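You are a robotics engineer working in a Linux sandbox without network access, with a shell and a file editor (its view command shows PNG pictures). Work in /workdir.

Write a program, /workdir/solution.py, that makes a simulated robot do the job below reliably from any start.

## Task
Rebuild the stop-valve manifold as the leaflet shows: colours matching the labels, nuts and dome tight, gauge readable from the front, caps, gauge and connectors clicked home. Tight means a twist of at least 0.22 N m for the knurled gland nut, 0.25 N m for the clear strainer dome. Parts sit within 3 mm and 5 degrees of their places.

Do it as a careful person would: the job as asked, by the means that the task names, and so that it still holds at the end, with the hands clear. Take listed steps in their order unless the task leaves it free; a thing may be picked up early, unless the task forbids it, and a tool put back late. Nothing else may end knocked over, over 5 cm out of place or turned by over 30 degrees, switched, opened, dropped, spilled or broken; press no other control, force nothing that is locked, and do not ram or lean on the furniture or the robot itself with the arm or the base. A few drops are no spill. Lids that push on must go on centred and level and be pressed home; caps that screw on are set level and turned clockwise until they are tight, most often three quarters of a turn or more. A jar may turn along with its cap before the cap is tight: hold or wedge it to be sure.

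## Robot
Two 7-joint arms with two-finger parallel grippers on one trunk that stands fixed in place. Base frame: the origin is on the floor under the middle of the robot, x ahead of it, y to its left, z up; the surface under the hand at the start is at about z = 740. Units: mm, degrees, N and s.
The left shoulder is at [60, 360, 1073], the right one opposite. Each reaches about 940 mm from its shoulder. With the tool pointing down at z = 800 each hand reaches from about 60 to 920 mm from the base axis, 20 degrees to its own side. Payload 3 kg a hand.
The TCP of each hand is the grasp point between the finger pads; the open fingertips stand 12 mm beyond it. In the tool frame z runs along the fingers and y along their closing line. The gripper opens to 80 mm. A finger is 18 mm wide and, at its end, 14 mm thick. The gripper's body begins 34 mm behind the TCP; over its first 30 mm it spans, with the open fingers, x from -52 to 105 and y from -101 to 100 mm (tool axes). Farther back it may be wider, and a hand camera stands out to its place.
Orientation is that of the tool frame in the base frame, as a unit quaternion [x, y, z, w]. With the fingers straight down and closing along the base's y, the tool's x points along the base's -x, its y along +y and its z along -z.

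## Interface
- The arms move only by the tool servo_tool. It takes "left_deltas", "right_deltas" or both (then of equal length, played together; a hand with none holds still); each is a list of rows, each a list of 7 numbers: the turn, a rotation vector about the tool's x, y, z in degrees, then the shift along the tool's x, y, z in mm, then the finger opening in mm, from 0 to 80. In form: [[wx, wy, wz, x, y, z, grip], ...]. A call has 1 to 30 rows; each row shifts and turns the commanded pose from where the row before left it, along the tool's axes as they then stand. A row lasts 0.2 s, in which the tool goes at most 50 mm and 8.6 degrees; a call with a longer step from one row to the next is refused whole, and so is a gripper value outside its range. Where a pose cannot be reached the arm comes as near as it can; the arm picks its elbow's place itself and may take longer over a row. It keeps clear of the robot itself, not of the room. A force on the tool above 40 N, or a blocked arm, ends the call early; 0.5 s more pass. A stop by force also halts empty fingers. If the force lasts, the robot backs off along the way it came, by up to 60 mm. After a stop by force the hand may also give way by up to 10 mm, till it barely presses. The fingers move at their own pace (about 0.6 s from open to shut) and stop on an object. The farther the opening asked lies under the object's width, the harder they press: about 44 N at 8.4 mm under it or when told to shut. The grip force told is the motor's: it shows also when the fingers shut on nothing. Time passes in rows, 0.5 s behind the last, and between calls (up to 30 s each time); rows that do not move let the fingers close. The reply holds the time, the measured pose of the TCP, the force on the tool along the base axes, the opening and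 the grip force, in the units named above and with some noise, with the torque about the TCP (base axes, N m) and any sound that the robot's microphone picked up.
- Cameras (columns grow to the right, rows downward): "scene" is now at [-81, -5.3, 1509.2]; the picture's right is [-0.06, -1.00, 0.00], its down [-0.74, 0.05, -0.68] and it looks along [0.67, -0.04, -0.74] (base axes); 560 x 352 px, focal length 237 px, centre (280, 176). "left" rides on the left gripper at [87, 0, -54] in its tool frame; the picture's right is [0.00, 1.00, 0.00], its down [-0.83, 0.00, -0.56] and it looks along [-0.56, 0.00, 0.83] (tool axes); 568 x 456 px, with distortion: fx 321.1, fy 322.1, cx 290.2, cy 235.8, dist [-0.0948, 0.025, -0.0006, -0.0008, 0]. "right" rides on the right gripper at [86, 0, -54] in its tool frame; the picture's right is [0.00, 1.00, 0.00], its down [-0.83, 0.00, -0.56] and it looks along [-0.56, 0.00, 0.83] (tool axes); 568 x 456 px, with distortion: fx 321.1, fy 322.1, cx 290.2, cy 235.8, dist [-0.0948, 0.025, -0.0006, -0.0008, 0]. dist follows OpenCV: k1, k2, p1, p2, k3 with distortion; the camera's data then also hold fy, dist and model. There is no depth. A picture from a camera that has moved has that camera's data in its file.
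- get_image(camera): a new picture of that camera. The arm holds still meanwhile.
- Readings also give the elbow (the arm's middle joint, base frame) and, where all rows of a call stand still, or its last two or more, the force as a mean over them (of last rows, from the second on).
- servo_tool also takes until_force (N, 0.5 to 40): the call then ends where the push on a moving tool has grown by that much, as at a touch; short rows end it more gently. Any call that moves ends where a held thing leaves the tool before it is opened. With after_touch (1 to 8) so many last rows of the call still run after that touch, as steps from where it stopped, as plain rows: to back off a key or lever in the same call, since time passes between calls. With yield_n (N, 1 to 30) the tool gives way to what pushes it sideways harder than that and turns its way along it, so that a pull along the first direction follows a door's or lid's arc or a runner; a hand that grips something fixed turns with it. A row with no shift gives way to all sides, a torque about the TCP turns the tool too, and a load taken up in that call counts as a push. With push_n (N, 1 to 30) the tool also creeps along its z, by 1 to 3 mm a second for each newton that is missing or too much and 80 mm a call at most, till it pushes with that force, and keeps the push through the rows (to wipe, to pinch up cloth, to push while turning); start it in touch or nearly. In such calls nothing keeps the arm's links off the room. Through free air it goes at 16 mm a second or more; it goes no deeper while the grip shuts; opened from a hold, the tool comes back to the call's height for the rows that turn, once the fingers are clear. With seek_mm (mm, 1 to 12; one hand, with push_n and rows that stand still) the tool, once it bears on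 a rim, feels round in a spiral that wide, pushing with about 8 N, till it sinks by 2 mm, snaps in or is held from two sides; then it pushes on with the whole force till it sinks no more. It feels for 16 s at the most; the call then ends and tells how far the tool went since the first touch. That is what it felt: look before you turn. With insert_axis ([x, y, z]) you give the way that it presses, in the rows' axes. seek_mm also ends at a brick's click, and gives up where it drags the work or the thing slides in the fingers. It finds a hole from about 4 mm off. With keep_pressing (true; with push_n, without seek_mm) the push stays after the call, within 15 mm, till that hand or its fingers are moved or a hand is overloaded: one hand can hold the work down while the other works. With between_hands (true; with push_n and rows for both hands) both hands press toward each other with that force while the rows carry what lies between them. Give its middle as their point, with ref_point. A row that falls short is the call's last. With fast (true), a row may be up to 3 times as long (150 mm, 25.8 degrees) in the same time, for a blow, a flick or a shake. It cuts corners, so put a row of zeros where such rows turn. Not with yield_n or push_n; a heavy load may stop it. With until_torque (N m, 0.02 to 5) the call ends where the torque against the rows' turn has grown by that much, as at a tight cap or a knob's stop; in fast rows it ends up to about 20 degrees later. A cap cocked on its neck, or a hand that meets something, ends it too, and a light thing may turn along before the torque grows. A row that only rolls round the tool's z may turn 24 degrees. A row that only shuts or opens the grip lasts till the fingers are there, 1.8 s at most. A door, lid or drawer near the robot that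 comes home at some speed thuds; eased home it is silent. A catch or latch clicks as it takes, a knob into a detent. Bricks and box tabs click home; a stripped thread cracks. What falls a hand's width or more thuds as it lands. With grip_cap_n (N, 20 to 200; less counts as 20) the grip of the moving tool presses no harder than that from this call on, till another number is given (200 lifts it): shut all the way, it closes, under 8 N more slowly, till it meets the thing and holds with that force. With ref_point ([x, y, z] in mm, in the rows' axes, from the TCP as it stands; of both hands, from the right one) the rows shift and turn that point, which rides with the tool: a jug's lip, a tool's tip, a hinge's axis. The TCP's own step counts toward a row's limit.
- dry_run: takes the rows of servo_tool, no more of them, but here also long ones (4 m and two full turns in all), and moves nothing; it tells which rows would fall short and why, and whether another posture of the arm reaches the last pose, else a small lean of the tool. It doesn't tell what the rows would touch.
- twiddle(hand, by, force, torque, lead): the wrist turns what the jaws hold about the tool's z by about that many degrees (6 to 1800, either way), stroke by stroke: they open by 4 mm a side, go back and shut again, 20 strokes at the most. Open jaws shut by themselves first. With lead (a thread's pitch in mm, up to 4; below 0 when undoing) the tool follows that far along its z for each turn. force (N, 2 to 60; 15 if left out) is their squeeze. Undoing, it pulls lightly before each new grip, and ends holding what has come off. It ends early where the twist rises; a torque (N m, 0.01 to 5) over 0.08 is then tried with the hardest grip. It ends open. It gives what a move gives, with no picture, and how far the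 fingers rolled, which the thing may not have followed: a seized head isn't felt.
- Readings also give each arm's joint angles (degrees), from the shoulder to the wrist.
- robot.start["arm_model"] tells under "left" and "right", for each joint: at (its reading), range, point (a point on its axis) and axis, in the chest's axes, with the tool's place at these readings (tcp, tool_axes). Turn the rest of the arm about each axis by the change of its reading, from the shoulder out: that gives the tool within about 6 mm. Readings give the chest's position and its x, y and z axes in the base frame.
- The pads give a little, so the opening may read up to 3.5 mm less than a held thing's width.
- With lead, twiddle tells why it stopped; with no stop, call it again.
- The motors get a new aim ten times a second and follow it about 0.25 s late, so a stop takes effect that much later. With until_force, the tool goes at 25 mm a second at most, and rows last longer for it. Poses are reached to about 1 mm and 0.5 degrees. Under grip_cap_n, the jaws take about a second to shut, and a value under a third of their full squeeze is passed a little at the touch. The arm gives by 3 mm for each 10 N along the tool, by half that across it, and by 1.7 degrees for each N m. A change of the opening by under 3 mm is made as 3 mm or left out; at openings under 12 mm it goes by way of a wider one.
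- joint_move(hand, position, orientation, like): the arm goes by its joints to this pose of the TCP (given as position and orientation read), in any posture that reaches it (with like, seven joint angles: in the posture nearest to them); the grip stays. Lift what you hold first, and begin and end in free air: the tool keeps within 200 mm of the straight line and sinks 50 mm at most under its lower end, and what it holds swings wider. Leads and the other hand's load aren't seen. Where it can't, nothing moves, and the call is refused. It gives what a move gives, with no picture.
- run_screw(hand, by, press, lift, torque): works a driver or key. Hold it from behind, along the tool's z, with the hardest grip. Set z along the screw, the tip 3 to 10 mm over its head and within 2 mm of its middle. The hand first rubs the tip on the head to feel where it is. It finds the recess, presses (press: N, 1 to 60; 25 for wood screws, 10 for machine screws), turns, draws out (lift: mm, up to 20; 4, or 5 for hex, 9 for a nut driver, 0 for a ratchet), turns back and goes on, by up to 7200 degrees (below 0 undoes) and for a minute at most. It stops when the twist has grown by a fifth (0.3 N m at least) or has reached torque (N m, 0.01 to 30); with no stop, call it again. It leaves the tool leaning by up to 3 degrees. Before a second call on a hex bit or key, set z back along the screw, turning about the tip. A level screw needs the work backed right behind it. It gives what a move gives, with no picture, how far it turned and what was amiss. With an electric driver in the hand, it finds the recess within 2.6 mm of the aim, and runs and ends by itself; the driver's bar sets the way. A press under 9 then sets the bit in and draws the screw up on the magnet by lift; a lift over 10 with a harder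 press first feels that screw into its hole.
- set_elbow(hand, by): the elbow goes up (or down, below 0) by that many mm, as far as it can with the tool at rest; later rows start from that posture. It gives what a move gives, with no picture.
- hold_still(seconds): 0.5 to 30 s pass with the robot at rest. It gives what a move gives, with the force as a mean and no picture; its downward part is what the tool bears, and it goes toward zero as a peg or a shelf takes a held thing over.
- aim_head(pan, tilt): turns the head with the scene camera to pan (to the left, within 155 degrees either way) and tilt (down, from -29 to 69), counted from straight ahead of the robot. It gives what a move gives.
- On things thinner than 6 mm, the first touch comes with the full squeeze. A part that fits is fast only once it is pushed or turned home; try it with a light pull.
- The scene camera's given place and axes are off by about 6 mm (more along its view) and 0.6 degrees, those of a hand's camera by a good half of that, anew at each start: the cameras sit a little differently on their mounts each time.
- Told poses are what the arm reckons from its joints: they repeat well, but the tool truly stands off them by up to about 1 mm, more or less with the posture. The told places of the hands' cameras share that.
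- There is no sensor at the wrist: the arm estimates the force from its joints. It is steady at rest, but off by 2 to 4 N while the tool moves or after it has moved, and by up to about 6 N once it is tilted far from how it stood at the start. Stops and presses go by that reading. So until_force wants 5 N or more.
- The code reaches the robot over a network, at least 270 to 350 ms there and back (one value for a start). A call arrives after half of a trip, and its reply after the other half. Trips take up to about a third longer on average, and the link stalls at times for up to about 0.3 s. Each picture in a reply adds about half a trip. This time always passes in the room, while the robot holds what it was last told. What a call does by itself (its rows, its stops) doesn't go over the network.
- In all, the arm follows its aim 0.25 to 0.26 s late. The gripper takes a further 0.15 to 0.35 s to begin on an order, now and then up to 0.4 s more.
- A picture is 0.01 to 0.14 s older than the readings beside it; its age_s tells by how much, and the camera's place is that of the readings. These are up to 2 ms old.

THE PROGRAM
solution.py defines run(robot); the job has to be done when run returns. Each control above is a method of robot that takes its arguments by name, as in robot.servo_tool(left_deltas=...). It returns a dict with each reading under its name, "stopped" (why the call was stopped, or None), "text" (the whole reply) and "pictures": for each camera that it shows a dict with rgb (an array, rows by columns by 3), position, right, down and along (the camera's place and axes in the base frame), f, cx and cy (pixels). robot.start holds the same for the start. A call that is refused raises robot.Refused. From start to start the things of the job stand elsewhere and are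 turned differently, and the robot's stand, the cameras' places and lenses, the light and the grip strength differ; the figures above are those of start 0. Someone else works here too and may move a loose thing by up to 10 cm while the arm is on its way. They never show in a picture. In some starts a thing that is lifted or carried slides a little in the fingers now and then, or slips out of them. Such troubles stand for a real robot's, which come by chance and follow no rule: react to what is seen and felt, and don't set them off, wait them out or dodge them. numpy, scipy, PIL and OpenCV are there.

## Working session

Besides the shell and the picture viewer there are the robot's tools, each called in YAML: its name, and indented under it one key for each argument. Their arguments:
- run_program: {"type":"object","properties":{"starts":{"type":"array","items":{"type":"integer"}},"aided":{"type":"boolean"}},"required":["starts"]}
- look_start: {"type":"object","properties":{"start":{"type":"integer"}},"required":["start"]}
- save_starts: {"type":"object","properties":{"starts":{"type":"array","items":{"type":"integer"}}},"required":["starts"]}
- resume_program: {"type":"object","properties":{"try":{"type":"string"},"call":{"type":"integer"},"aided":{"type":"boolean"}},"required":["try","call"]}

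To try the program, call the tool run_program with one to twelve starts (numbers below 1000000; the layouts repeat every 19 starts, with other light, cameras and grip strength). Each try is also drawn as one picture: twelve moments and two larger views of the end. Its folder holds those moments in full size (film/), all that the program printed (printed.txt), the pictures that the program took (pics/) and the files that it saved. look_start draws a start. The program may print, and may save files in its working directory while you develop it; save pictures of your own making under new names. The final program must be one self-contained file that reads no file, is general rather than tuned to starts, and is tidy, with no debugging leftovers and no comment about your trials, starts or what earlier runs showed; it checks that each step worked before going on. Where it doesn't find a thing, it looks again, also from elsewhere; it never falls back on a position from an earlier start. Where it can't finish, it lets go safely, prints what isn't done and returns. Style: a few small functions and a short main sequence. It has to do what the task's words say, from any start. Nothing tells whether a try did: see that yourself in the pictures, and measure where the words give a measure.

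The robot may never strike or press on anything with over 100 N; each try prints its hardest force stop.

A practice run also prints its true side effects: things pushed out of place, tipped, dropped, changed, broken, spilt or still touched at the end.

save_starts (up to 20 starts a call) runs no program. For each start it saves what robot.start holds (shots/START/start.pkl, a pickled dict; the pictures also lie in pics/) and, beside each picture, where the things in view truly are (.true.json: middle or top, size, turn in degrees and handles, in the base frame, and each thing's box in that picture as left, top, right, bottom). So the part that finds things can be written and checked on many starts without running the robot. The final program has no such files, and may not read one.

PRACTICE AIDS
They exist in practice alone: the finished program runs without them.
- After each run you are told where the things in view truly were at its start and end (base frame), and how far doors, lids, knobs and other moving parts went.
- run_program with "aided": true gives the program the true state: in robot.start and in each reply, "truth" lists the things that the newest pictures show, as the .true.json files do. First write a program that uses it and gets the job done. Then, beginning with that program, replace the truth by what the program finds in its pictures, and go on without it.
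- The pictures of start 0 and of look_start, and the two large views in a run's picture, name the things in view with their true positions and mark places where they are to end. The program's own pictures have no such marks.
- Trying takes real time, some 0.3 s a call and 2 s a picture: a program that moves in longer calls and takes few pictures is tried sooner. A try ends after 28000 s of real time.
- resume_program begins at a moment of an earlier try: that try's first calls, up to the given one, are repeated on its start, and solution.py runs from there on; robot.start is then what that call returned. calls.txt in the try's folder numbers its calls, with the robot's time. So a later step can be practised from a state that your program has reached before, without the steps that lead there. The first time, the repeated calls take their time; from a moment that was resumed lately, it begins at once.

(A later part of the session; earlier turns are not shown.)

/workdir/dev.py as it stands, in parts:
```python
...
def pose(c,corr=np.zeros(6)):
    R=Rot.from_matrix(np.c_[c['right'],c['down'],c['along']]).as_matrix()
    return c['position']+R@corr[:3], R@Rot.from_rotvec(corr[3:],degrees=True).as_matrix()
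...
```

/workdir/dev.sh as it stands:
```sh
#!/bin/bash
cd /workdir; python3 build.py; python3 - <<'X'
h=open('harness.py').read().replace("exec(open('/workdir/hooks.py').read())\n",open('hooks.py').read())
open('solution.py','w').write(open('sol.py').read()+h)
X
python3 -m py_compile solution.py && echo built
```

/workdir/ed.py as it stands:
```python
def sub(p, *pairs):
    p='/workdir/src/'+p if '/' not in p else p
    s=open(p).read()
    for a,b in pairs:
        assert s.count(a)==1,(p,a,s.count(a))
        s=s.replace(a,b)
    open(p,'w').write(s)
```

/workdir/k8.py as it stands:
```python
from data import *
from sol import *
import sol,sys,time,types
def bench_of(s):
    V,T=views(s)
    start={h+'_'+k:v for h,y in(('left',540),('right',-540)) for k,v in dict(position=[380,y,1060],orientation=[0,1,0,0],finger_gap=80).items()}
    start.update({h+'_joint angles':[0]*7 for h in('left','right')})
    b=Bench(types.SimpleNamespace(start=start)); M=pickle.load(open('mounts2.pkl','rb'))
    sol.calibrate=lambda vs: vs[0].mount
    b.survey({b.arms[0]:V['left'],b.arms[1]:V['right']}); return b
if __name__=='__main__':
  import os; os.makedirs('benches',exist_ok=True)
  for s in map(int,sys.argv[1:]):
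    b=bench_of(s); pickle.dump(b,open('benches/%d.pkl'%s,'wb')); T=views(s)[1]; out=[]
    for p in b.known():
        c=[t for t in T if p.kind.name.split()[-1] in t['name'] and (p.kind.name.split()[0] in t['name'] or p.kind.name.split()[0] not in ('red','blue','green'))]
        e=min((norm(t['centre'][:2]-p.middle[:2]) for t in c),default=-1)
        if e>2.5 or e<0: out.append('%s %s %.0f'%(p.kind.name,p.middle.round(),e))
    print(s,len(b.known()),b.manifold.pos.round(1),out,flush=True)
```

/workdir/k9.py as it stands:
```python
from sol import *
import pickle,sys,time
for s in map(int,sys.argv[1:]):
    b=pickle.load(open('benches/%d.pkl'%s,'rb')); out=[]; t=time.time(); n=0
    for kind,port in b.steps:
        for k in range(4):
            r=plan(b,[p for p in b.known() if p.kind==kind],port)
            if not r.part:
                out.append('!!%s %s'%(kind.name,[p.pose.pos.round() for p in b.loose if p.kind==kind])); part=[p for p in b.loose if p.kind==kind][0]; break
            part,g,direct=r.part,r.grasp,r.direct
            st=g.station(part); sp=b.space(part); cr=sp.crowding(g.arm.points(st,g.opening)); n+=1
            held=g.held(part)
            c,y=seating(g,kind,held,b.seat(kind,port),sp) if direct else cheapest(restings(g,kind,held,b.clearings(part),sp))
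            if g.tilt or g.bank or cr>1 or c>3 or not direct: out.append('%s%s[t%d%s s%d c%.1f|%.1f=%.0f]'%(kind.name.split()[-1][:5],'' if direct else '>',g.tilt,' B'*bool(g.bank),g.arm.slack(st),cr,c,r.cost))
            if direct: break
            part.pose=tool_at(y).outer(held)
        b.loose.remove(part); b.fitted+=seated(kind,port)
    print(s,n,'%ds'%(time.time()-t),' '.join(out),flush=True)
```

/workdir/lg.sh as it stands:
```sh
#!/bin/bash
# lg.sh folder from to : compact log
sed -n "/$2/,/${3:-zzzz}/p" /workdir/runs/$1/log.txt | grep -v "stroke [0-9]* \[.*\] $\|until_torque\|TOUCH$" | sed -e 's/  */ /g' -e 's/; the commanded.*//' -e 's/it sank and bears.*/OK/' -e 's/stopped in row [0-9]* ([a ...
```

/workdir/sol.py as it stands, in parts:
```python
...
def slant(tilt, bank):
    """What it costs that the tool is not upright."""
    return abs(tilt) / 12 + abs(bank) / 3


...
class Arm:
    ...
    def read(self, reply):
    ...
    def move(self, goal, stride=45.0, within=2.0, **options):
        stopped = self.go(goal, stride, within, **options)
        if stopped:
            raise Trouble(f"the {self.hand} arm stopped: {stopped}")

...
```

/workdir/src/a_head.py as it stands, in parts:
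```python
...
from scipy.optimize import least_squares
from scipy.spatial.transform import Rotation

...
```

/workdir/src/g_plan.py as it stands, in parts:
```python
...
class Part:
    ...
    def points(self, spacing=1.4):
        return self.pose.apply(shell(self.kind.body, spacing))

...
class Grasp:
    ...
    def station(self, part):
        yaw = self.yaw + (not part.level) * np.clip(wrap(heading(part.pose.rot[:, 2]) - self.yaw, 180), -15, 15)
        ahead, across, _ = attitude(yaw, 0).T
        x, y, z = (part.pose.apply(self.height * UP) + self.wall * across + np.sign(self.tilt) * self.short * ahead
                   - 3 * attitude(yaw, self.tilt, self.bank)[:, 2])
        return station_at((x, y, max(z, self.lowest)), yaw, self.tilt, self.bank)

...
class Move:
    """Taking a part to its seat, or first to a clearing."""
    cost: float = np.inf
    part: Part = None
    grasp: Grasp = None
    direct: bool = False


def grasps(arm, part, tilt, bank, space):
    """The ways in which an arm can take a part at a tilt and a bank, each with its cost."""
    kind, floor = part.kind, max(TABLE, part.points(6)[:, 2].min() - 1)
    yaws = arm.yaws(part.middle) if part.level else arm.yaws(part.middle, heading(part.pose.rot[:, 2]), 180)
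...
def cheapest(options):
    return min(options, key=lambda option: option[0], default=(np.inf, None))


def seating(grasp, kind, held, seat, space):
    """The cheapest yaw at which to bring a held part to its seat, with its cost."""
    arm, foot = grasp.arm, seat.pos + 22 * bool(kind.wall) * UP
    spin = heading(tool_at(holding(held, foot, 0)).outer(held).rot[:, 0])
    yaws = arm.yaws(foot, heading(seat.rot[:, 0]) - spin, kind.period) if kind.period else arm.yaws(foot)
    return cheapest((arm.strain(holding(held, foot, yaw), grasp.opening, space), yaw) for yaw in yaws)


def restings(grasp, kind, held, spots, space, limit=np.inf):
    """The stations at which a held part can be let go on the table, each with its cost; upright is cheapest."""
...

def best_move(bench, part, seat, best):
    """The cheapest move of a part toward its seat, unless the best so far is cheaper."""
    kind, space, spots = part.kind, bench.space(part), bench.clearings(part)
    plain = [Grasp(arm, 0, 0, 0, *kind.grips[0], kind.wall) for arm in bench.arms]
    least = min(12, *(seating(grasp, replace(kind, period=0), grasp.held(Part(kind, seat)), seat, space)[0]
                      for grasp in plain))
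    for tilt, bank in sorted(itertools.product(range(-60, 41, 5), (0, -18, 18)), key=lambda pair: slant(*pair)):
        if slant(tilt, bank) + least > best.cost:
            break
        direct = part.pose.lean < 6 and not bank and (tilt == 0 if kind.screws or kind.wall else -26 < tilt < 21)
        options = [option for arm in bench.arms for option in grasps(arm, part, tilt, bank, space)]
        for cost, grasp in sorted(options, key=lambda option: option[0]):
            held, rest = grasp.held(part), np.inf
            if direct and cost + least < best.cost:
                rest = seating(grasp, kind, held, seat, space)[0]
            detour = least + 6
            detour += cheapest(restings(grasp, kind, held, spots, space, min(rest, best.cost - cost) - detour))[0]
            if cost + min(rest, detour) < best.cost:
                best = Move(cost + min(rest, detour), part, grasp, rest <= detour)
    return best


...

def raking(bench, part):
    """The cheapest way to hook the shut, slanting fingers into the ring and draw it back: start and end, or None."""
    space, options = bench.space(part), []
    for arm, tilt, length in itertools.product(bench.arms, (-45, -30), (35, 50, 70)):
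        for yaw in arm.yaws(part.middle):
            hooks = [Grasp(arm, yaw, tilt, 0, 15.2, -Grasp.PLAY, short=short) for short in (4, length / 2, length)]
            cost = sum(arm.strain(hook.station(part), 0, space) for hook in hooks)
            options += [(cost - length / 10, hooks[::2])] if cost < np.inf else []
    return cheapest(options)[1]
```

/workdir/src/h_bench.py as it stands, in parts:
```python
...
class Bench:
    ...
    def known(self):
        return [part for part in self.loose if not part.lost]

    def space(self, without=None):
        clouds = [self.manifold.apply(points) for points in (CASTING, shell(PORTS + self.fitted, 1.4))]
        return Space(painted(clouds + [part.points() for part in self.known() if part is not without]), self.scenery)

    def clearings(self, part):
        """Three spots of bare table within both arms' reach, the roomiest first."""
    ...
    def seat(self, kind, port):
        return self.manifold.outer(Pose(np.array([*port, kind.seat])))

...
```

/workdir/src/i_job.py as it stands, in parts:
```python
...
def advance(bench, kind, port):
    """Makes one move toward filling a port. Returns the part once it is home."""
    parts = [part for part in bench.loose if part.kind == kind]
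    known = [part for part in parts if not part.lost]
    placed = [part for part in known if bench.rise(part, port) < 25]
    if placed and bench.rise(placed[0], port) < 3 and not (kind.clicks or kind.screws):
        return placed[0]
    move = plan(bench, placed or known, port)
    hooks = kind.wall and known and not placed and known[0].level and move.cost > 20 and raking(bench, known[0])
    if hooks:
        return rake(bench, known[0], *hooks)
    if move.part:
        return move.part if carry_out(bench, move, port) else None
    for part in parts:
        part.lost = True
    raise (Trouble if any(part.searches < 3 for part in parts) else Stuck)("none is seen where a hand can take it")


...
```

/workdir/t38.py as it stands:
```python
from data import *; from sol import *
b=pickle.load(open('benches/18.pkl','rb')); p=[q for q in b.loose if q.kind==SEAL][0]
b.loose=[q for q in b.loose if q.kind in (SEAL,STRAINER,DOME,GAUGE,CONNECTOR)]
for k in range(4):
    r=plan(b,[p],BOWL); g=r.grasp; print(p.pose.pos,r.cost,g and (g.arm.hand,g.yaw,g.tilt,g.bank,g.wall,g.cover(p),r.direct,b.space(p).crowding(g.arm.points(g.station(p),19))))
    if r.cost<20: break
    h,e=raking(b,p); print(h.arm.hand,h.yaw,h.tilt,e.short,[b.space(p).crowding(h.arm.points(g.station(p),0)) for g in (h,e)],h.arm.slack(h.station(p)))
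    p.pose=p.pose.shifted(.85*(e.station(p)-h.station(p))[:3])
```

```bash
cd /workdir && python3 - <<'X'
from ed import sub
s=open('src/g_plan.py').read()
a=s.index('def best_move'); b=s.index('def raking')
s=s[:a]+'''def best_move(bench, part, seat, best, ignoring=()):
    """The cheapest move of a part toward a seat (or aside, without one), unless the best so far is cheaper."""
    kind, space, spots = part.kind, bench.space(part, *ignoring), bench.clearings(part)
    plain = [Grasp(arm, 0, 0, 0, *kind.grips[0], kind.wall) for arm in bench.arms if seat]
    least = min([12] + [seating(grasp, replace(kind, period=0), grasp.held(Part(kind, seat)), seat, space)[0]
                        for grasp in plain])
    for tilt, bank in sorted(itertools.product(range(-60, 41, 5), (0, -18, 18)), key=lambda pair: slant(*pair)):
        if slant(tilt, bank) + least > best.cost:
            break
        direct = seat and part.pose.lean < 6 and not bank and (tilt == 0 if kind.screws or kind.wall else -26 < tilt < 21)
        options = [option for arm in bench.arms for option in grasps(arm, part, tilt, bank, space)]
        for cost, grasp in sorted(options, key=lambda option: option[0]):
            held, detour = grasp.held(part), least + 6
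            rest = seating(grasp, kind, held, seat, space)[0] if direct and cost + least < best.cost else np.inf
            detour += cheapest(restings(grasp, kind, held, spots, space, min(rest, best.cost - cost) - detour))[0]
            if cost + min(rest, detour) < best.cost:
                best = Move(cost + min(rest, detour), part, grasp, rest <= detour)
    return best


def plan(bench, parts, port):
    """The cheapest move toward a port of any of the parts, or of a neighbour that makes that move awkward."""
    best = Move()
    for part in parts:
        best = best_move(bench, part, bench.seat(part.kind, port), best)
    for part in parts if best.awkward else ():
        near = [other for other in bench.known() if other is not part and norm(other.middle - part.middle) < 150]
        ideal = best_move(bench, part, bench.seat(part.kind, port), Move(best.cost - 5), near) if near else Move()
        if ideal.part:
            hand = ideal.grasp.arm.points(ideal.grasp.station(part), ideal.grasp.opening)
            aside = best_move(bench, min(near, key=lambda other: cdist(hand, other.points(6)).min()), None, Move(35))
            best = aside if aside.part else best
    return best


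'''+s[b:]
s=s.replace('''    direct: bool = False
''','''    direct: bool = False

    @property
    def awkward(self):
        return self.cost > 20
''')
open('src/g_plan.py','w').write(s)
sub('a_head.py',("from scipy.spatial.transform","from scipy.spatial.distance import cdist\nfrom scipy.spatial.transform"))
sub('h_bench.py',("def space(self, without=None):","def space(self, *without):"),("if part is not without]","if part not in without]"))
sub('i_job.py',("    hooks = kind.wall and known and not placed and known[0].level and move.cost > 20 and raking(bench, known[0])\n",
"    cornered = kind.wall and known and not placed and known[0].level and move.awkward and move.part in (None, known[0])\n    hooks = cornered and raking(bench, known[0])\n"))
k=open('k9.py').read()
k=k.replace("for k in range(4)","for k in range(5)")
open('k9.py','w').write(k)
X
python3 build.py;  python3 k9.py 17 0 > a.txt 2>&1 & (python3 t38.py; python3 k9.py 8) > b.txt 2>&1; wait; cat a.txt b.txt
```

```text
17 22 29s cartr>[t0 s29 c0.0|0.3=19] cartr>[t-5 B s5 c1.5|0.7=20] cartr[t5 s36 c0.0|1.2=4] nut>[t0 s47 c0.0|0.4=10] gauge[t0 s52 c1.5|1.3=4] conne[t0 s57 c1.5|1.8=4] conne[t0 s34 c1.5|1.0=4]
0 21 16s cartr[t10 s9 c0.0|1.1=5] ring>[t0 s40 c0.0|0.4=11] strai>[t-55 s4 c7.0|4.7=28] gauge[t0 s25 c1.5|1.8=5] conne[t-10 s15 c0.5|1.8=5]
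[ 924.75159523 -363.58904998  740.83533002] inf None
right 179.99999999999997 -45 35 [1.5, 1.5] 9.968963733319672
[ 898.40159523 -363.58904998  740.83533002] 28.71663187294748 ('right', np.float64(0.0), 25, 0, -21.8, np.float64(4.0), np.False_, np.float64(14.017107404270632))
right 180.0 -30 35 [0, 4] 18.39375627502193
[ 872.05159523 -363.58904998  740.83533002] 5.183878962362715 ('right', np.float64(-90.0), 0, 0, -21.8, np.float64(3.5), np.True_, 0)
8 22 25s cartr>[t40 s3 c7.0|4.1=28] cartr[t-25 s8 c0.0|2.3=8] nut>[t0 s42 c0.5|0.4=10] dome>[t15 s12 c0.0|1.9=11] gauge[t0 s40 c1.5|1.5=5] conne[t0 s40 c1.5|1.8=4] conne[t0 s54 c1.5|1.0=4]
```

```bash
cd /workdir && python3 k8.py 13 >/dev/null; timeout 300 python3 mock.py 17 && ./dev.sh
```

```text
17 calls 520 rows 2548 cpu 27
built
```

run_program:
  starts: [17,18,8,11]
  aided: true

```text
start 17: the program ran to its end; ended at 1764 s after 860 calls; force stops 0; side effects: none; picture: runs/032_start17/film.png
truly, at the start (base frame, mm): red valve cartridge middle [746.0, 201.0, 767.0], turned 103.0 degrees; black handwheel middle [497.0, -191.0, 746.0], turned -54.0 degrees; blue valve cartridge middle [895.0, 178.0, 767.0], turned 161.0 degrees; black handwheel middle [528.0, -313.0, 746.0], turned 29.0 degrees; green valve cartridge middle [804.0, 115.0, 767.0], turned 11.0 degrees; black handwheel middle [771.0, -340.0, 746.0], turned -133.0 degrees; orange sealing ring middle [650.0, -301.0, 744.0], turned 121.0 degrees; gauze strainer middle [353.0, 54.0, 768.0], turned 85.0 degrees; knurled gland nut middle [523.0, 167.0, 747.0], turned 104.0 degrees; red index cap middle [501.0, -49.0, 747.0], turned -111.0 degrees; white hose connector middle [743.0, -68.0, 771.0], turned -92.0 degrees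; knurled gland nut middle [605.0, 163.0, 747.0], turned -87.0 degrees; blue index cap middle [451.0, -60.0, 747.0], turned -67.0 degrees; white hose connector middle [741.0, -118.0, 771.0], turned -92.0 degrees; knurled gland nut middle [686.0, 154.0, 747.0], turned -178.0 degrees; green index cap middle [502.0, 14.0, 747.0], turned -92.0 degrees
truly, at the end (base frame, mm): black handwheel middle [649.0, -128.0, 826.0], turned -46.0 degrees; blue valve cartridge middle [649.0, -128.0, 813.0], turned 77.0 degrees; black handwheel middle [649.0, -62.0, 826.0], turned 89.0 degrees; black handwheel middle [649.0, -193.0, 826.0], turned -180.0 degrees; orange sealing ring middle [650.0, 69.0, 790.0], turned 105.0 degrees; gauze strainer middle [650.0, 68.0, 814.0], turned 55.0 degrees; knurled gland nut middle [650.0, -62.0, 803.0], turned 65.0 degrees; white hose connector middle [592.0, -61.0, 789.0], turned -48.0 degrees; knurled gland nut middle [649.0, -128.0, 803.0], turned -115.0 degrees; blue index cap middle [649.0, -128.0, 839.0], turned -84.0 degrees; white hose connector middle [591.0, -127.0, 789.0], turned 88.0 degrees; knurled gland nut middle [649.0, -194.0, 803.0], turned 169.0 degrees; green index cap middle [648.0, -193.0, 839.0], turned -93.0 degrees; white hose connector middle [591.0, -193.0, 789.0], turned 148.0 degrees; clear strainer dome middle [813.0, 191.0, 767.0], turned -83.0 degrees; pressure gauge middle [650.0, 1.0, 793.0], turned -97.0 degrees
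blue cartridge: it slipped out of the fingers
blue cartridge: it is not where it was seen
blue cartridge: the left arm stopped: stopped in row 9 (left hand): the force on the tool changed by as much as was asked; the commanded pose now lies on the row's line, as far along as the tool got
blue cartridge: it is not where it was seen
handwheel: it is not where it was seen
dome: it is not where it was seen
dome: it is not where it was seen
dome: it is not where it was seen
dome: none is seen where a hand can take it
Not done: dome
calls 860 clock 1764.0 real 946

start 18: the program ran to its end; ended at 1352 s after 636 calls; force stops 0; side effects: none; picture: runs/032_start18/film.png
truly, at the start (base frame, mm): red valve cartridge middle [845.0, -21.0, 767.0], turned 38.0 degrees; black handwheel middle [829.0, -398.0, 746.0], turned -110.0 degrees; blue valve cartridge middle [472.0, 25.0, 767.0], turned -144.0 degrees; black handwheel middle [439.0, -286.0, 746.0], turned 106.0 degrees; green valve cartridge middle [568.0, 4.0, 767.0], turned -76.0 degrees; black handwheel middle [722.0, -385.0, 746.0], turned 167.0 degrees; orange sealing ring middle [924.0, -364.0, 744.0], turned 173.0 degrees; gauze strainer middle [855.0, 40.0, 768.0], turned 13.0 degrees; knurled gland nut middle [570.0, 105.0, 747.0], turned -171.0 degrees; red index cap middle [519.0, -65.0, 747.0], turned -78.0 degrees; white hose connector middle [791.0, -118.0, 771.0], turned -92.0 degrees; knurled gland nut middle [630.0, 100.0, 747.0], turned -88.0 degrees; blue index cap middle [513.0, -149.0, 747.0], turned -150.0 degrees; white hose connector middle [789.0, -168.0, 771.0], turned -92.0 degrees; knurled gland nut middle [714.0, 127.0, 747.0], turned -103.0 degrees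; green index cap middle [566.0, -71.0, 747.0], turned -64.0 degrees
truly, at the end (base frame, mm): red valve cartridge middle [700.0, -112.0, 813.0], turned 21.0 degrees; black handwheel middle [699.0, -244.0, 826.0], turned -51.0 degrees; blue valve cartridge middle [699.0, -178.0, 813.0], turned -173.0 degrees; black handwheel middle [699.0, -178.0, 826.0], turned 138.0 degrees; black handwheel middle [700.0, -113.0, 826.0], turned 134.0 degrees; orange sealing ring middle [702.0, 18.0, 803.0], turned -144.0 degrees; gauze strainer middle [855.0, 40.0, 768.0], turned 13.0 degrees; knurled gland nut middle [700.0, -112.0, 803.0], turned -150.0 degrees; red index cap middle [700.0, -112.0, 839.0], turned -94.0 degrees; white hose connector middle [642.0, -111.0, 789.0], turned 58.0 degrees; knurled gland nut middle [699.0, -178.0, 803.0], turned -127.0 degrees; blue index cap middle [699.0, -178.0, 839.0], turned -165.0 degrees; white hose connector middle [641.0, -177.0, 789.0], turned -107.0 degrees; knurled gland nut middle [698.0, -244.0, 803.0], turned -150.0 degrees; green index cap middle [699.0, -244.0, 839.0], turned -59.0 degrees; white hose connector middle [640.0, -243.0, 789.0], turned -47.0 degrees
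gland nut: it is not where it was seen
gland nut: it slipped out of the fingers
sealing ring: none is seen where a hand can take it
sealing ring: none is seen where a hand can take it
sealing ring: none is seen where a hand can take it
Not done: sealing ring
Not done: strainer
Not done: dome
calls 636 clock 1351.6 real 724

start 8: the program ran to its end; ended at 1313 s after 623 calls; force stops 0; side effects: none; picture: runs/032_start8/film.png
truly, at the start (base frame, mm): red valve cartridge middle [745.0, 157.0, 767.0], turned 176.0 degrees; black handwheel middle [521.0, -256.0, 746.0], turned 15.0 degrees; blue valve cartridge middle [940.0, 176.0, 767.0], turned -68.0 degrees; black handwheel middle [561.0, -343.0, 746.0], turned -35.0 degrees; green valve cartridge middle [848.0, 1.0, 767.0], turned 9.0 degrees; black handwheel middle [640.0, -374.0, 746.0], turned -105.0 degrees; orange sealing ring middle [789.0, -365.0, 744.0], turned -69.0 degrees; gauze strainer middle [806.0, 129.0, 768.0], turned -81.0 degrees; knurled gland nut middle [552.0, 92.0, 747.0], turned -118.0 degrees; red index cap middle [541.0, -5.0, 747.0], turned -9.0 degrees; white hose connector middle [793.0, -92.0, 771.0], turned -92.0 degrees; knurled gland nut middle [652.0, 144.0, 747.0], turned -80.0 degrees; blue index cap middle [511.0, -55.0, 747.0], turned -78.0 degrees; white hose connector middle [792.0, -142.0, 771.0], turned -92.0 degrees; knurled gland nut middle [712.0, 109.0, 747.0], turned -97.0 degrees; green index cap middle [521.0, -105.0, 747.0], turned -17.0 degrees
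truly, at the end (base frame, mm): red valve cartridge middle [699.0, -111.0, 813.0], turned 134.0 degrees; black handwheel middle [699.0, -243.0, 826.0], turned 44.0 degrees; blue valve cartridge middle [700.0, -177.0, 813.0], turned 37.0 degrees; black handwheel middle [700.0, -177.0, 826.0], turned 0.0 degrees; green valve cartridge middle [700.0, -243.0, 813.0], turned -172.0 degrees; black handwheel middle [700.0, -111.0, 826.0], turned -89.0 degrees; orange sealing ring middle [700.0, 19.0, 790.0], turned -70.0 degrees; gauze strainer middle [699.0, 18.0, 814.0], turned -96.0 degrees; knurled gland nut middle [700.0, -111.0, 803.0], turned -157.0 degrees; red index cap middle [699.0, -111.0, 839.0], turned -21.0 degrees; white hose connector middle [642.0, -111.0, 789.0], turned -121.0 degrees; knurled gland nut middle [700.0, -177.0, 803.0], turned -134.0 degrees; blue index cap middle [700.0, -177.0, 839.0], turned -124.0 degrees; white hose connector middle [642.0, -178.0, 789.0], turned 74.0 degrees; knurled gland nut middle [699.0, -243.0, 803.0], turned 137.0 degrees; green index cap middle [700.0, -243.0, 839.0], turned -31.0 degrees
calls 623 clock 1313.1 real 753

start 11: the program ran to its end; ended at 1256 s after 586 calls; force stops 0; side effects: none; picture: runs/032_start11/film.png
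truly, at the start (base frame, mm): red valve cartridge middle [804.0, 58.0, 767.0], turned 80.0 degrees; black handwheel middle [448.0, -165.0, 746.0], turned -49.0 degrees; blue valve cartridge middle [443.0, 121.0, 767.0], turned 128.0 degrees; black handwheel middle [446.0, -235.0, 746.0], turned 1.0 degrees; green valve cartridge middle [715.0, 155.0, 767.0], turned -37.0 degrees; black handwheel middle [607.0, -377.0, 746.0], turned -95.0 degrees; orange sealing ring middle [686.0, -348.0, 744.0], turned -83.0 degrees; gauze strainer middle [440.0, 48.0, 768.0], turned 21.0 degrees; knurled gland nut middle [543.0, 142.0, 747.0], turned -17.0 degrees; red index cap middle [513.0, -122.0, 747.0], turned -96.0 degrees; white hose connector middle [736.0, -93.0, 771.0], turned -90.0 degrees; knurled gland nut middle [602.0, 125.0, 747.0], turned -90.0 degrees; blue index cap middle [506.0, -198.0, 747.0], turned -83.0 degrees; white hose connector middle [735.0, -143.0, 771.0], turned -90.0 degrees; knurled gland nut middle [664.0, 131.0, 747.0], turned -88.0 degrees; green index cap middle [470.0, -54.0, 747.0], turned -90.0 degrees
truly, at the end (base frame, mm): black handwheel middle [650.0, -111.0, 826.0], turned -56.0 degrees; blue valve cartridge middle [649.0, -177.0, 813.0], turned 97.0 degrees; black handwheel middle [649.0, -177.0, 826.0], turned 45.0 degrees; green valve cartridge middle [649.0, -243.0, 813.0], turned -67.0 degrees; black handwheel middle [649.0, -242.0, 826.0], turned -90.0 degrees; orange sealing ring middle [649.0, 19.0, 790.0], turned -113.0 degrees; gauze strainer middle [650.0, 19.0, 814.0], turned 6.0 degrees; knurled gland nut middle [649.0, -177.0, 803.0], turned -58.0 degrees; red index cap middle [649.0, -111.0, 839.0], turned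 -80.0 degrees; white hose connector middle [591.0, -177.0, 789.0], turned 90.0 degrees; knurled gland nut middle [649.0, -111.0, 803.0], turned -109.0 degrees; blue index cap middle [649.0, -177.0, 839.0], turned -84.0 degrees; white hose connector middle [591.0, -111.0, 789.0], turned -135.0 degrees; knurled gland nut middle [649.0, -243.0, 803.0], turned -130.0 degrees; green index cap middle [649.0, -243.0, 839.0], turned -120.0 degrees; white hose connector middle [591.0, -243.0, 789.0], turned 135.0 degrees
calls 586 clock 1255.5 real 696
```

```bash
cd /workdir && ./lg.sh 032_start17 "SURVEY" "PLAN gland" | grep -v "seen #.*rate 0.[3-9]. last 0.[3-9]" | sed -n 7,60p;  ./lg.sh 032_start17 "PLAN dome" "PLAN conn" | head -50
```

```text
[73] port [650.6 -61.7 739.1] moved [0.3 0.1 0. ] yaw -0.08 rate 0.42
[73] INSPECT #29 red cartridge rise 0.0 rate 0.40 [False, False] err [-0.4 0.3 -1.1] 
[73] PLAN dome (0, -66) [813.1 185.9 740. ] lean 0 left yaw 15 tilt 0 h 40 c19 STAGE t=134 cpu 5s J3 [11, -1]
[76] seen #30 [812.5 186.4 740. ] lean 0 spin 0 rate 0.28 last 0.28 err [-1.5 -0.6 -0.5]
[81] held [ 0.4 0. 42.8] [-0.1 0. ] gap 46.4
[82] {} [812.8 186.9 858.8] F [-0.4 0.5 0. ] gap 21.8 : the held thing left the tool
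[82] PRINT blue cartridge: it slipped out of the fingers
[83] PLAN blue cartridge (0, -66) [895.3 177.2 739.1] lean 0 left yaw 90 tilt -15 BANK h 46 c21 STAGE t=157 cpu 3s J3 [0, -1]
[88] seen #33 [895. 178.7 739.1] lean 0 spin 0 rate 0.28 last 0.28 err [-0. 0.7 -1.1]
[90] seen #34 [894.9 179.4 737.1] lean 0 spin 0 rate 0.22 last 0.15 err [-0.1 1.4 -3.1]
[90] PRINT blue cartridge: it is not where it was seen
[90] SEARCH blue cartridge [895. 178.7 765.9]
[150] cands 0.37 [895. 178. 767.] L0; 0.05 [686. 566. 812.] L175; 0.04 [870. 589. 774.] L11; 0.04 [710. 600. 773.] L88; 0.04 [662. 534. 817.] L168;
[152] FOUND [894.9 177.5 766.6] lean 0 err [-0.1 -0.5 -0.4] #60
[152] truth [([651.0, -62.0, 813.0], 0), ([895.0, 178.0, 767.0], 0), ([804.0, 115.0, 767.0], 0)]
[152] PLAN blue cartridge (0, -66) [894.9 177.5 739.8] lean 0 left yaw 90 tilt -30 BANK h 33 c23 STAGE t=274 cpu 4s J3 [14, 20]
[160] PRINT blue cartridge: the left arm stopped: : the force on the tool changed by as much as was asked
[160] SEARCH blue cartridge [895. 178.8 763.3]
[221] cands 0.37 [895. 177. 767.] L0; 0.10 [859. 599. 775.] L10; 0.05 [687. 568. 810.] L175; 0.04 [702. 588. 786.] L174; 0.03 [669. 563. 778.] L174;
[223] FOUND [895.1 176.9 766.7] lean 0 err [ 0.1 -1.1 -0.3] #88
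[223] truth [([651.0, -62.0, 813.0], 0), ([895.0, 178.0, 767.0], 0), ([804.0, 115.0, 767.0], 0)]
[223] PLAN blue cartridge (0, -66) [895.1 176.9 739.9] lean 0 left yaw 90 tilt -5 BANK h 46 c25 STAGE t=396 cpu 3s J3 [28, 42]
[228] seen #89 [894.4 176.9 739.9] lean 0 spin 0 rate 0.25 last 0.25 err [-0.6 -1.1 -0.3]
[230] seen #90 [894.4 177.4 739.3] lean 0 spin 0 rate 0.12 last 0.03 err [-0.6 -0.6 -0.9]
[230] PRINT blue cartridge: it is not where it was seen
[230] SEARCH blue cartridge [894.4 176.9 766.7]
[290] cands 0.36 [896. 178. 768.] L0; 0.05 [668. 561. 780.] L180; 0.04 [670. 566. 778.] L171; 0.04 [ 646. -595. 796.] L92; 0.04 [688. 570. 810.] L174;
[292] FOUND [895.8 177.9 767.8] lean 0 err [ 0.8 -0.1 0.8] #116
[292] truth [([651.0, -62.0, 813.0], 0), ([895.0, 178.0, 767.0], 0), ([804.0, 115.0, 767.0], 0)]
[292] PLAN blue cartridge (0, -66) [895.8 177.9 741. ] lean 0 left yaw -60 tilt 25 BANK h 46 c25 STAGE t=510 cpu 3s J3 [129, 54]
[302] held [21.1 0. 47.5] [-24.8 -0. ] gap 9.0
[308] SET DOWN [ 390.4 -130.1 766.8] lean 0 lost False [ 390.9 -129. 846.1 -119.8 25. 0.4]
[308] PLAN blue cartridge (0, -66) [ 390.4 -130.1 740. ] lean 0 right yaw 30 tilt 0 h 33 c3 t=553 cpu 1s J3 [138, 54]
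[312] untwist [-148.4, 54.0, 127.2, 148.1, -41.5, 76.2, 5.9] [-30.3, -31.4, 0.9, 151.0, 0.4, 60.6, -29.6]
[320] held [-0.6 0. 35.9] [ 0.1 -0. ] gap 12.5
[325] inhand #124 r 0.49 
[325] port [ 651.5 -128.6 739.5] moved [ 1.1 -0.9 0.5] yaw 0.24 rate 0.44
[328] sink 6 short -0.4 side [0.5 0.1] yaw 15 tilt -0.3
[331] port [ 651.4 -128.3 739.5] moved [-0.1 0.3 0. ] yaw 0.23 rate 0.41
[331] INSPECT #125 blue cartridge rise -1.5 rate 0.46 [False, False] err [ 0.4 -0.3 -0.7] 
[331] PLAN green cartridge (0, -132) [804.4 114.8 739.7] lean 0 left yaw -15 tilt 5 h 46 c4 t=604 cpu 1s J3 [1, 101]
[333] untwist [-97.5, -61.9, 56.3, 147.0, 47.8, 82.8, -70.2] [-29.8, -31.7, 0.5, 151.4, 0.2, 60.2, -29.7]
[342] held [ 5.3 0. 48.2] [-5.2 0. ] gap 8.6
[347] inhand #130 r 0.45 
[347] port [ 650.4 -194.1 739. ] moved [-1.3 0.1 -0.5] yaw -0.11 rate 0.43
[350] sink 6 short 0.7 side [ 0.3 -0. ] yaw -45 tilt 5.1
[353] port [ 650.6 -193.9 739. ] moved [0.2 0.2 0. ] yaw -0.20 rate 0.41
[353] INSPECT #131 green cartridge rise 0.0 rate 0.41 [False, False] err [-0.4 0.1 -1.2] 
[353] PLAN gland nut (0, 0) [523.3 167.3 739.5] lean 0 right yaw 45 tilt 0 h 13 c3 t=650 cpu 1s J3 [22, 0]
[73] PLAN dome (0, -66) [813.1 185.9 740. ] lean 0 left yaw 15 tilt 0 h 40 c19 STAGE t=134 cpu 5s J3 [11, -1]
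[76] seen #30 [812.5 186.4 740. ] lean 0 spin 0 rate 0.28 last 0.28 err [-1.5 -0.6 -0.5]
[78] seen #31 [813.1 186.7 740. ] lean 0 spin 0 rate 0.47 last 0.60 err [-0.9 -0.3 -0.5]
[80] seen #32 [812.8 186.7 740. ] lean 0 spin 0 rate 0.50 last 0.55 err [-1.2 -0.3 -0.5]
[81] held [ 0.4 0. 42.8] [-0.1 0. ] gap 46.4
[82] {} [812.8 186.9 858.8] F [-0.4 0.5 0. ] gap 21.8 : the held thing left the tool
[82] PRINT blue cartridge: it slipped out of the fingers
[83] PLAN blue cartridge (0, -66) [895.3 177.2 739.1] lean 0 left yaw 90 tilt -15 BANK h 46 c21 STAGE t=157 cpu 3s J3 [0, -1]
[88] seen #33 [895. 178.7 739.1] lean 0 spin 0 rate 0.28 last 0.28 err [-0. 0.7 -1.1]
[90] seen #34 [894.9 179.4 737.1] lean 0 spin 0 rate 0.22 last 0.15 err [-0.1 1.4 -3.1]
[90] PRINT blue cartridge: it is not where it was seen
[90] SEARCH blue cartridge [895. 178.7 765.9]
[150] cands 0.37 [895. 178. 767.] L0; 0.05 [686. 566. 812.] L175; 0.04 [870. 589. 774.] L11; 0.04 [710. 600. 773.] L88; 0.04 [662. 534. 817.] L168;
[152] FOUND [894.9 177.5 766.6] lean 0 err [-0.1 -0.5 -0.4] #60
[152] truth [([651.0, -62.0, 813.0], 0), ([895.0, 178.0, 767.0], 0), ([804.0, 115.0, 767.0], 0)]
[152] PLAN blue cartridge (0, -66) [894.9 177.5 739.8] lean 0 left yaw 90 tilt -30 BANK h 33 c23 STAGE t=274 cpu 4s J3 [14, 20]
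[157] seen #61 [895.4 180.2 739.8] lean 3 spin 0 rate 0.42 last 0.42 err [-0.1 0.7 -0.4]
[159] seen #62 [895. 178.8 736.5] lean 0 spin 0 rate 0.44 last 0.40 err [-0. 0.8 -3.7]
[160] PRINT blue cartridge: the left arm stopped: : the force on the tool changed by as much as was asked
[160] SEARCH blue cartridge [895. 178.8 763.3]
[221] cands 0.37 [895. 177. 767.] L0; 0.10 [859. 599. 775.] L10; 0.05 [687. 568. 810.] L175; 0.04 [702. 588. 786.] L174; 0.03 [669. 563. 778.] L174;
[223] FOUND [895.1 176.9 766.7] lean 0 err [ 0.1 -1.1 -0.3] #88
[223] truth [([651.0, -62.0, 813.0], 0), ([895.0, 178.0, 767.0], 0), ([804.0, 115.0, 767.0], 0)]
[223] PLAN blue cartridge (0, -66) [895.1 176.9 739.9] lean 0 left yaw 90 tilt -5 BANK h 46 c25 STAGE t=396 cpu 3s J3 [28, 42]
[228] seen #89 [894.4 176.9 739.9] lean 0 spin 0 rate 0.25 last 0.25 err [-0.6 -1.1 -0.3]
[230] seen #90 [894.4 177.4 739.3] lean 0 spin 0 rate 0.12 last 0.03 err [-0.6 -0.6 -0.9]
[230] PRINT blue cartridge: it is not where it was seen
[230] SEARCH blue cartridge [894.4 176.9 766.7]
[290] cands 0.36 [896. 178. 768.] L0; 0.05 [668. 561. 780.] L180; 0.04 [670. 566. 778.] L171; 0.04 [ 646. -595. 796.] L92; 0.04 [688. 570. 810.] L174;
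[292] FOUND [895.8 177.9 767.8] lean 0 err [ 0.8 -0.1 0.8] #116
[292] truth [([651.0, -62.0, 813.0], 0), ([895.0, 178.0, 767.0], 0), ([804.0, 115.0, 767.0], 0)]
[292] PLAN blue cartridge (0, -66) [895.8 177.9 741. ] lean 0 left yaw -60 tilt 25 BANK h 46 c25 STAGE t=510 cpu 3s J3 [129, 54]
[297] seen #117 [895. 178.6 741. ] lean 0 spin 0 rate 0.44 last 0.44 err [0. 0.6 0.8]
[299] seen #118 [895.7 177.8 739.3] lean 0 spin 0 rate 0.46 last 0.42 err [ 0.7 -0.2 -0.9]
[301] seen #119 [895.4 178.2 739.9] lean 0 spin 0 rate 0.42 last 0.31 err [ 0.4 0.2 -0.3]
[302] held [21.1 0. 47.5] [-24.8 -0. ] gap 9.0
[308] SET DOWN [ 390.4 -130.1 766.8] lean 0 lost False [ 390.9 -129. 846.1 -119.8 25. 0.4]
[308] PLAN blue cartridge (0, -66) [ 390.4 -130.1 740. ] lean 0 right yaw 30 tilt 0 h 33 c3 t=553 cpu 1s J3 [138, 54]
[312] untwist [-148.4, 54.0, 127.2, 148.1, -41.5, 76.2, 5.9] [-30.3, -31.4, 0.9, 151.0, 0.4, 60.6, -29.6]
[315] seen #120 [ 390.3 -129.8 740. ] lean 0 spin -60 rate 0.50 last 0.50 err [ 1.3 -0.8 -0.2]
[317] seen #121 [ 390.5 -129.5 739.8] lean 0 spin -60 rate 0.55 last 0.53 err [ 1.5 -0.5 -0.4]
[319] seen #122 [ 390.7 -129.4 739.5] lean 0 spin -60 rate 0.53 last 0.41 err [ 1.7 -0.4 -0.7]
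[320] held [-0.6 0. 35.9] [ 0.1 -0. ] gap 12.5
[325] inhand #124 r 0.49 
[325] port [ 651.5 -128.6 739.5] moved [ 1.1 -0.9 0.5] yaw 0.24 rate 0.44
[328] sink 6 short -0.4 side [0.5 0.1] yaw 15 tilt -0.3
[331] port [ 651.4 -128.3 739.5] moved [-0.1 0.3 0. ] yaw 0.23 rate 0.41
[331] INSPECT #125 blue cartridge rise -1.5 rate 0.46 [False, False] err [ 0.4 -0.3 -0.7] 
[331] PLAN green cartridge (0, -132) [804.4 114.8 739.7] lean 0 left yaw -15 tilt 5 h 46 c4 t=604 cpu 1s J3 [1, 101]
[333] untwist [-97.5, -61.9, 56.3, 147.0, 47.8, 82.8, -70.2] [-29.8, -31.7, 0.5, 151.4, 0.2, 60.2, -29.7]
```

```bash
cd /workdir && ./lg.sh 032_start18 "PLAN none\|PLAN seal" "PLAN gauge" | head -70
```

```text
[453] PLAN none 1
[457] seen #108 [ 923.4 -363.3 740.6] lean 0 spin 0 rate 0.56 last 0.56 err [-0.6 0.7 0.5]
[459] seen #109 [ 923.2 -363.4 739.2] lean 0 spin 0 rate 0.58 last 0.54 err [-0.8 0.6 -0.8]
[461] seen #110 [ 923.3 -363.4 739. ] lean 0 spin 0 rate 0.54 last 0.41 err [-0.7 0.6 -1. ]
[463] RAKED [ 888.7 -363.3 743.7] 180.00000000000003 -30 50
[463] PLAN sealing ring (0, 130) [ 888.7 -363.3 739.7] lean 0 right yaw 165 tilt -30 h 12 c20 STAGE t=984 cpu 3s J3 [-24, 155]
[466] untwist [-95.9, -60.5, 55.7, 147.5, 47.0, 81.3, -69.2] [-29.9, -31.6, 0.4, 151.3, 0.3, 60.2, -29.7]
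[468] seen #111 [ 884.6 -362.7 739.7] lean 0 spin 0 rate 0.67 last 0.67 err [-0.4 0.3 -0.3]
[470] seen #112 [ 884.6 -362.7 739.5] lean 0 spin 0 rate 0.69 last 0.58 err [-0.4 0.3 -0.5]
[472] seen #113 [ 884.7 -362.8 739.4] lean 0 spin 0 rate 0.60 last 0.33 err [-0.3 0.2 -0.6]
[474] RAKED [ 859.3 -354.6 743.4] 165.0 -30 35
[474] PLAN sealing ring (0, 130) [ 859.3 -354.6 739.4] lean 0 right yaw -15 tilt 0 h 12 c6 t=1016 cpu 1s J3 [-24, 12]
[480] seen #114 [ 860.2 -355.5 739.4] lean 0 spin 0 rate 0.50 last 0.50 err [ 1.2 -0.5 -0.6]
[482] seen #115 [ 859.9 -355.5 739.8] lean 0 spin 0 rate 0.47 last 0.42 err [ 0.9 -0.5 -0.2]
[484] seen #116 [ 859.8 -355.5 739.9] lean 0 spin 0 rate 0.48 last 0.44 err [ 0.8 -0.5 -0.1]
[485] held [ 0.6 21.8 16.2] [0. 0.] gap 7.0
[490] port [702. 18.1 739.6] moved [ 0.8 0.3 -0.1] yaw -0.91 rate 0.36
[494] sink 6 short -1.2 side [0.3 0.1] yaw 30 tilt -0.1
[497] sink 6 short -0.7 side [-0.2 -0.3] yaw 30 tilt -0.2
[500] sink 6 short -1.2 side [0.8 0.2] yaw 30 tilt 0.3
[503] sink 6 short -1.4 side [0.2 0.7] yaw 30 tilt -0.1
[506] sink 6 short 16.8 side [0.2 0.1] yaw 30 tilt -0.1
[512] sink 12 short 16.5 side [ 0.3 -0.1] yaw -0 tilt 0.1
[514] port [702.2 17.8 739.6] moved [ 0.2 -0.3 0. ] yaw -0.78 rate 0.25
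[514] INSPECT #119 sealing ring rise 13.5 rate 0.33 [False, False] err [ 0.2 -0.2 -13.4] 
[514] SEARCH sealing ring [702.4 18. 806.4]
[529] port [701.6 17.7 740.1] moved [-0.6 -0.1 0.5] yaw -0.99 rate 0.27
[529] INSPECT #124 sealing ring rise 12.0 rate 0.49 [False, False] err [ -0.4 -0.3 -13. ] 
[529] FOUND [701.6 17.7 802. ] lean 0 err [-0.4 -0.3 -1. ] #124
[529] truth [([702.0, 18.0, 803.0], 16)]
[529] PLAN none 1
[529] PRINT sealing ring: none is seen where a hand can take it
[529] SEARCH sealing ring [701.6 17.7 802. ]
[540] port [701.7 17.9 740. ] moved [ 0.1 0.1 -0.1] yaw -1.08 rate 0.28
[540] INSPECT #129 sealing ring rise 12.5 rate 0.50 [False, False] err [ -0.3 -0.1 -13.1] 
[540] FOUND [701.7 17.9 802.4] lean 0 err [-0.3 -0.1 -0.6] #129
[540] truth [([702.0, 18.0, 803.0], 16)]
[540] PLAN none 1
[540] PRINT sealing ring: none is seen where a hand can take it
[540] SEARCH sealing ring [701.7 17.9 802.4]
[551] port [701.4 17.6 740.2] moved [-0.3 -0.2 0.3] yaw -1.17 rate 0.28
[551] INSPECT #134 sealing ring rise 12.0 rate 0.50 [False, False] err [ -0.6 -0.4 -12.8] 
[551] FOUND [701.4 17.6 802.2] lean 0 err [-0.6 -0.4 -0.8] #134
[551] truth [([702.0, 18.0, 803.0], 16)]
[551] PLAN none 1
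[551] PRINT sealing ring: none is seen where a hand can take it
[551] PRINT Not done: sealing ring
[551] PRINT Not done: strainer
[551] PRINT Not done: dome
[551] PLAN gauge (0, 63) [ 786.5 -282.9 747. ] lean 0 right yaw 105 tilt -20 h 36 c10 t=1161 cpu 3s J3 [34, -18]
```

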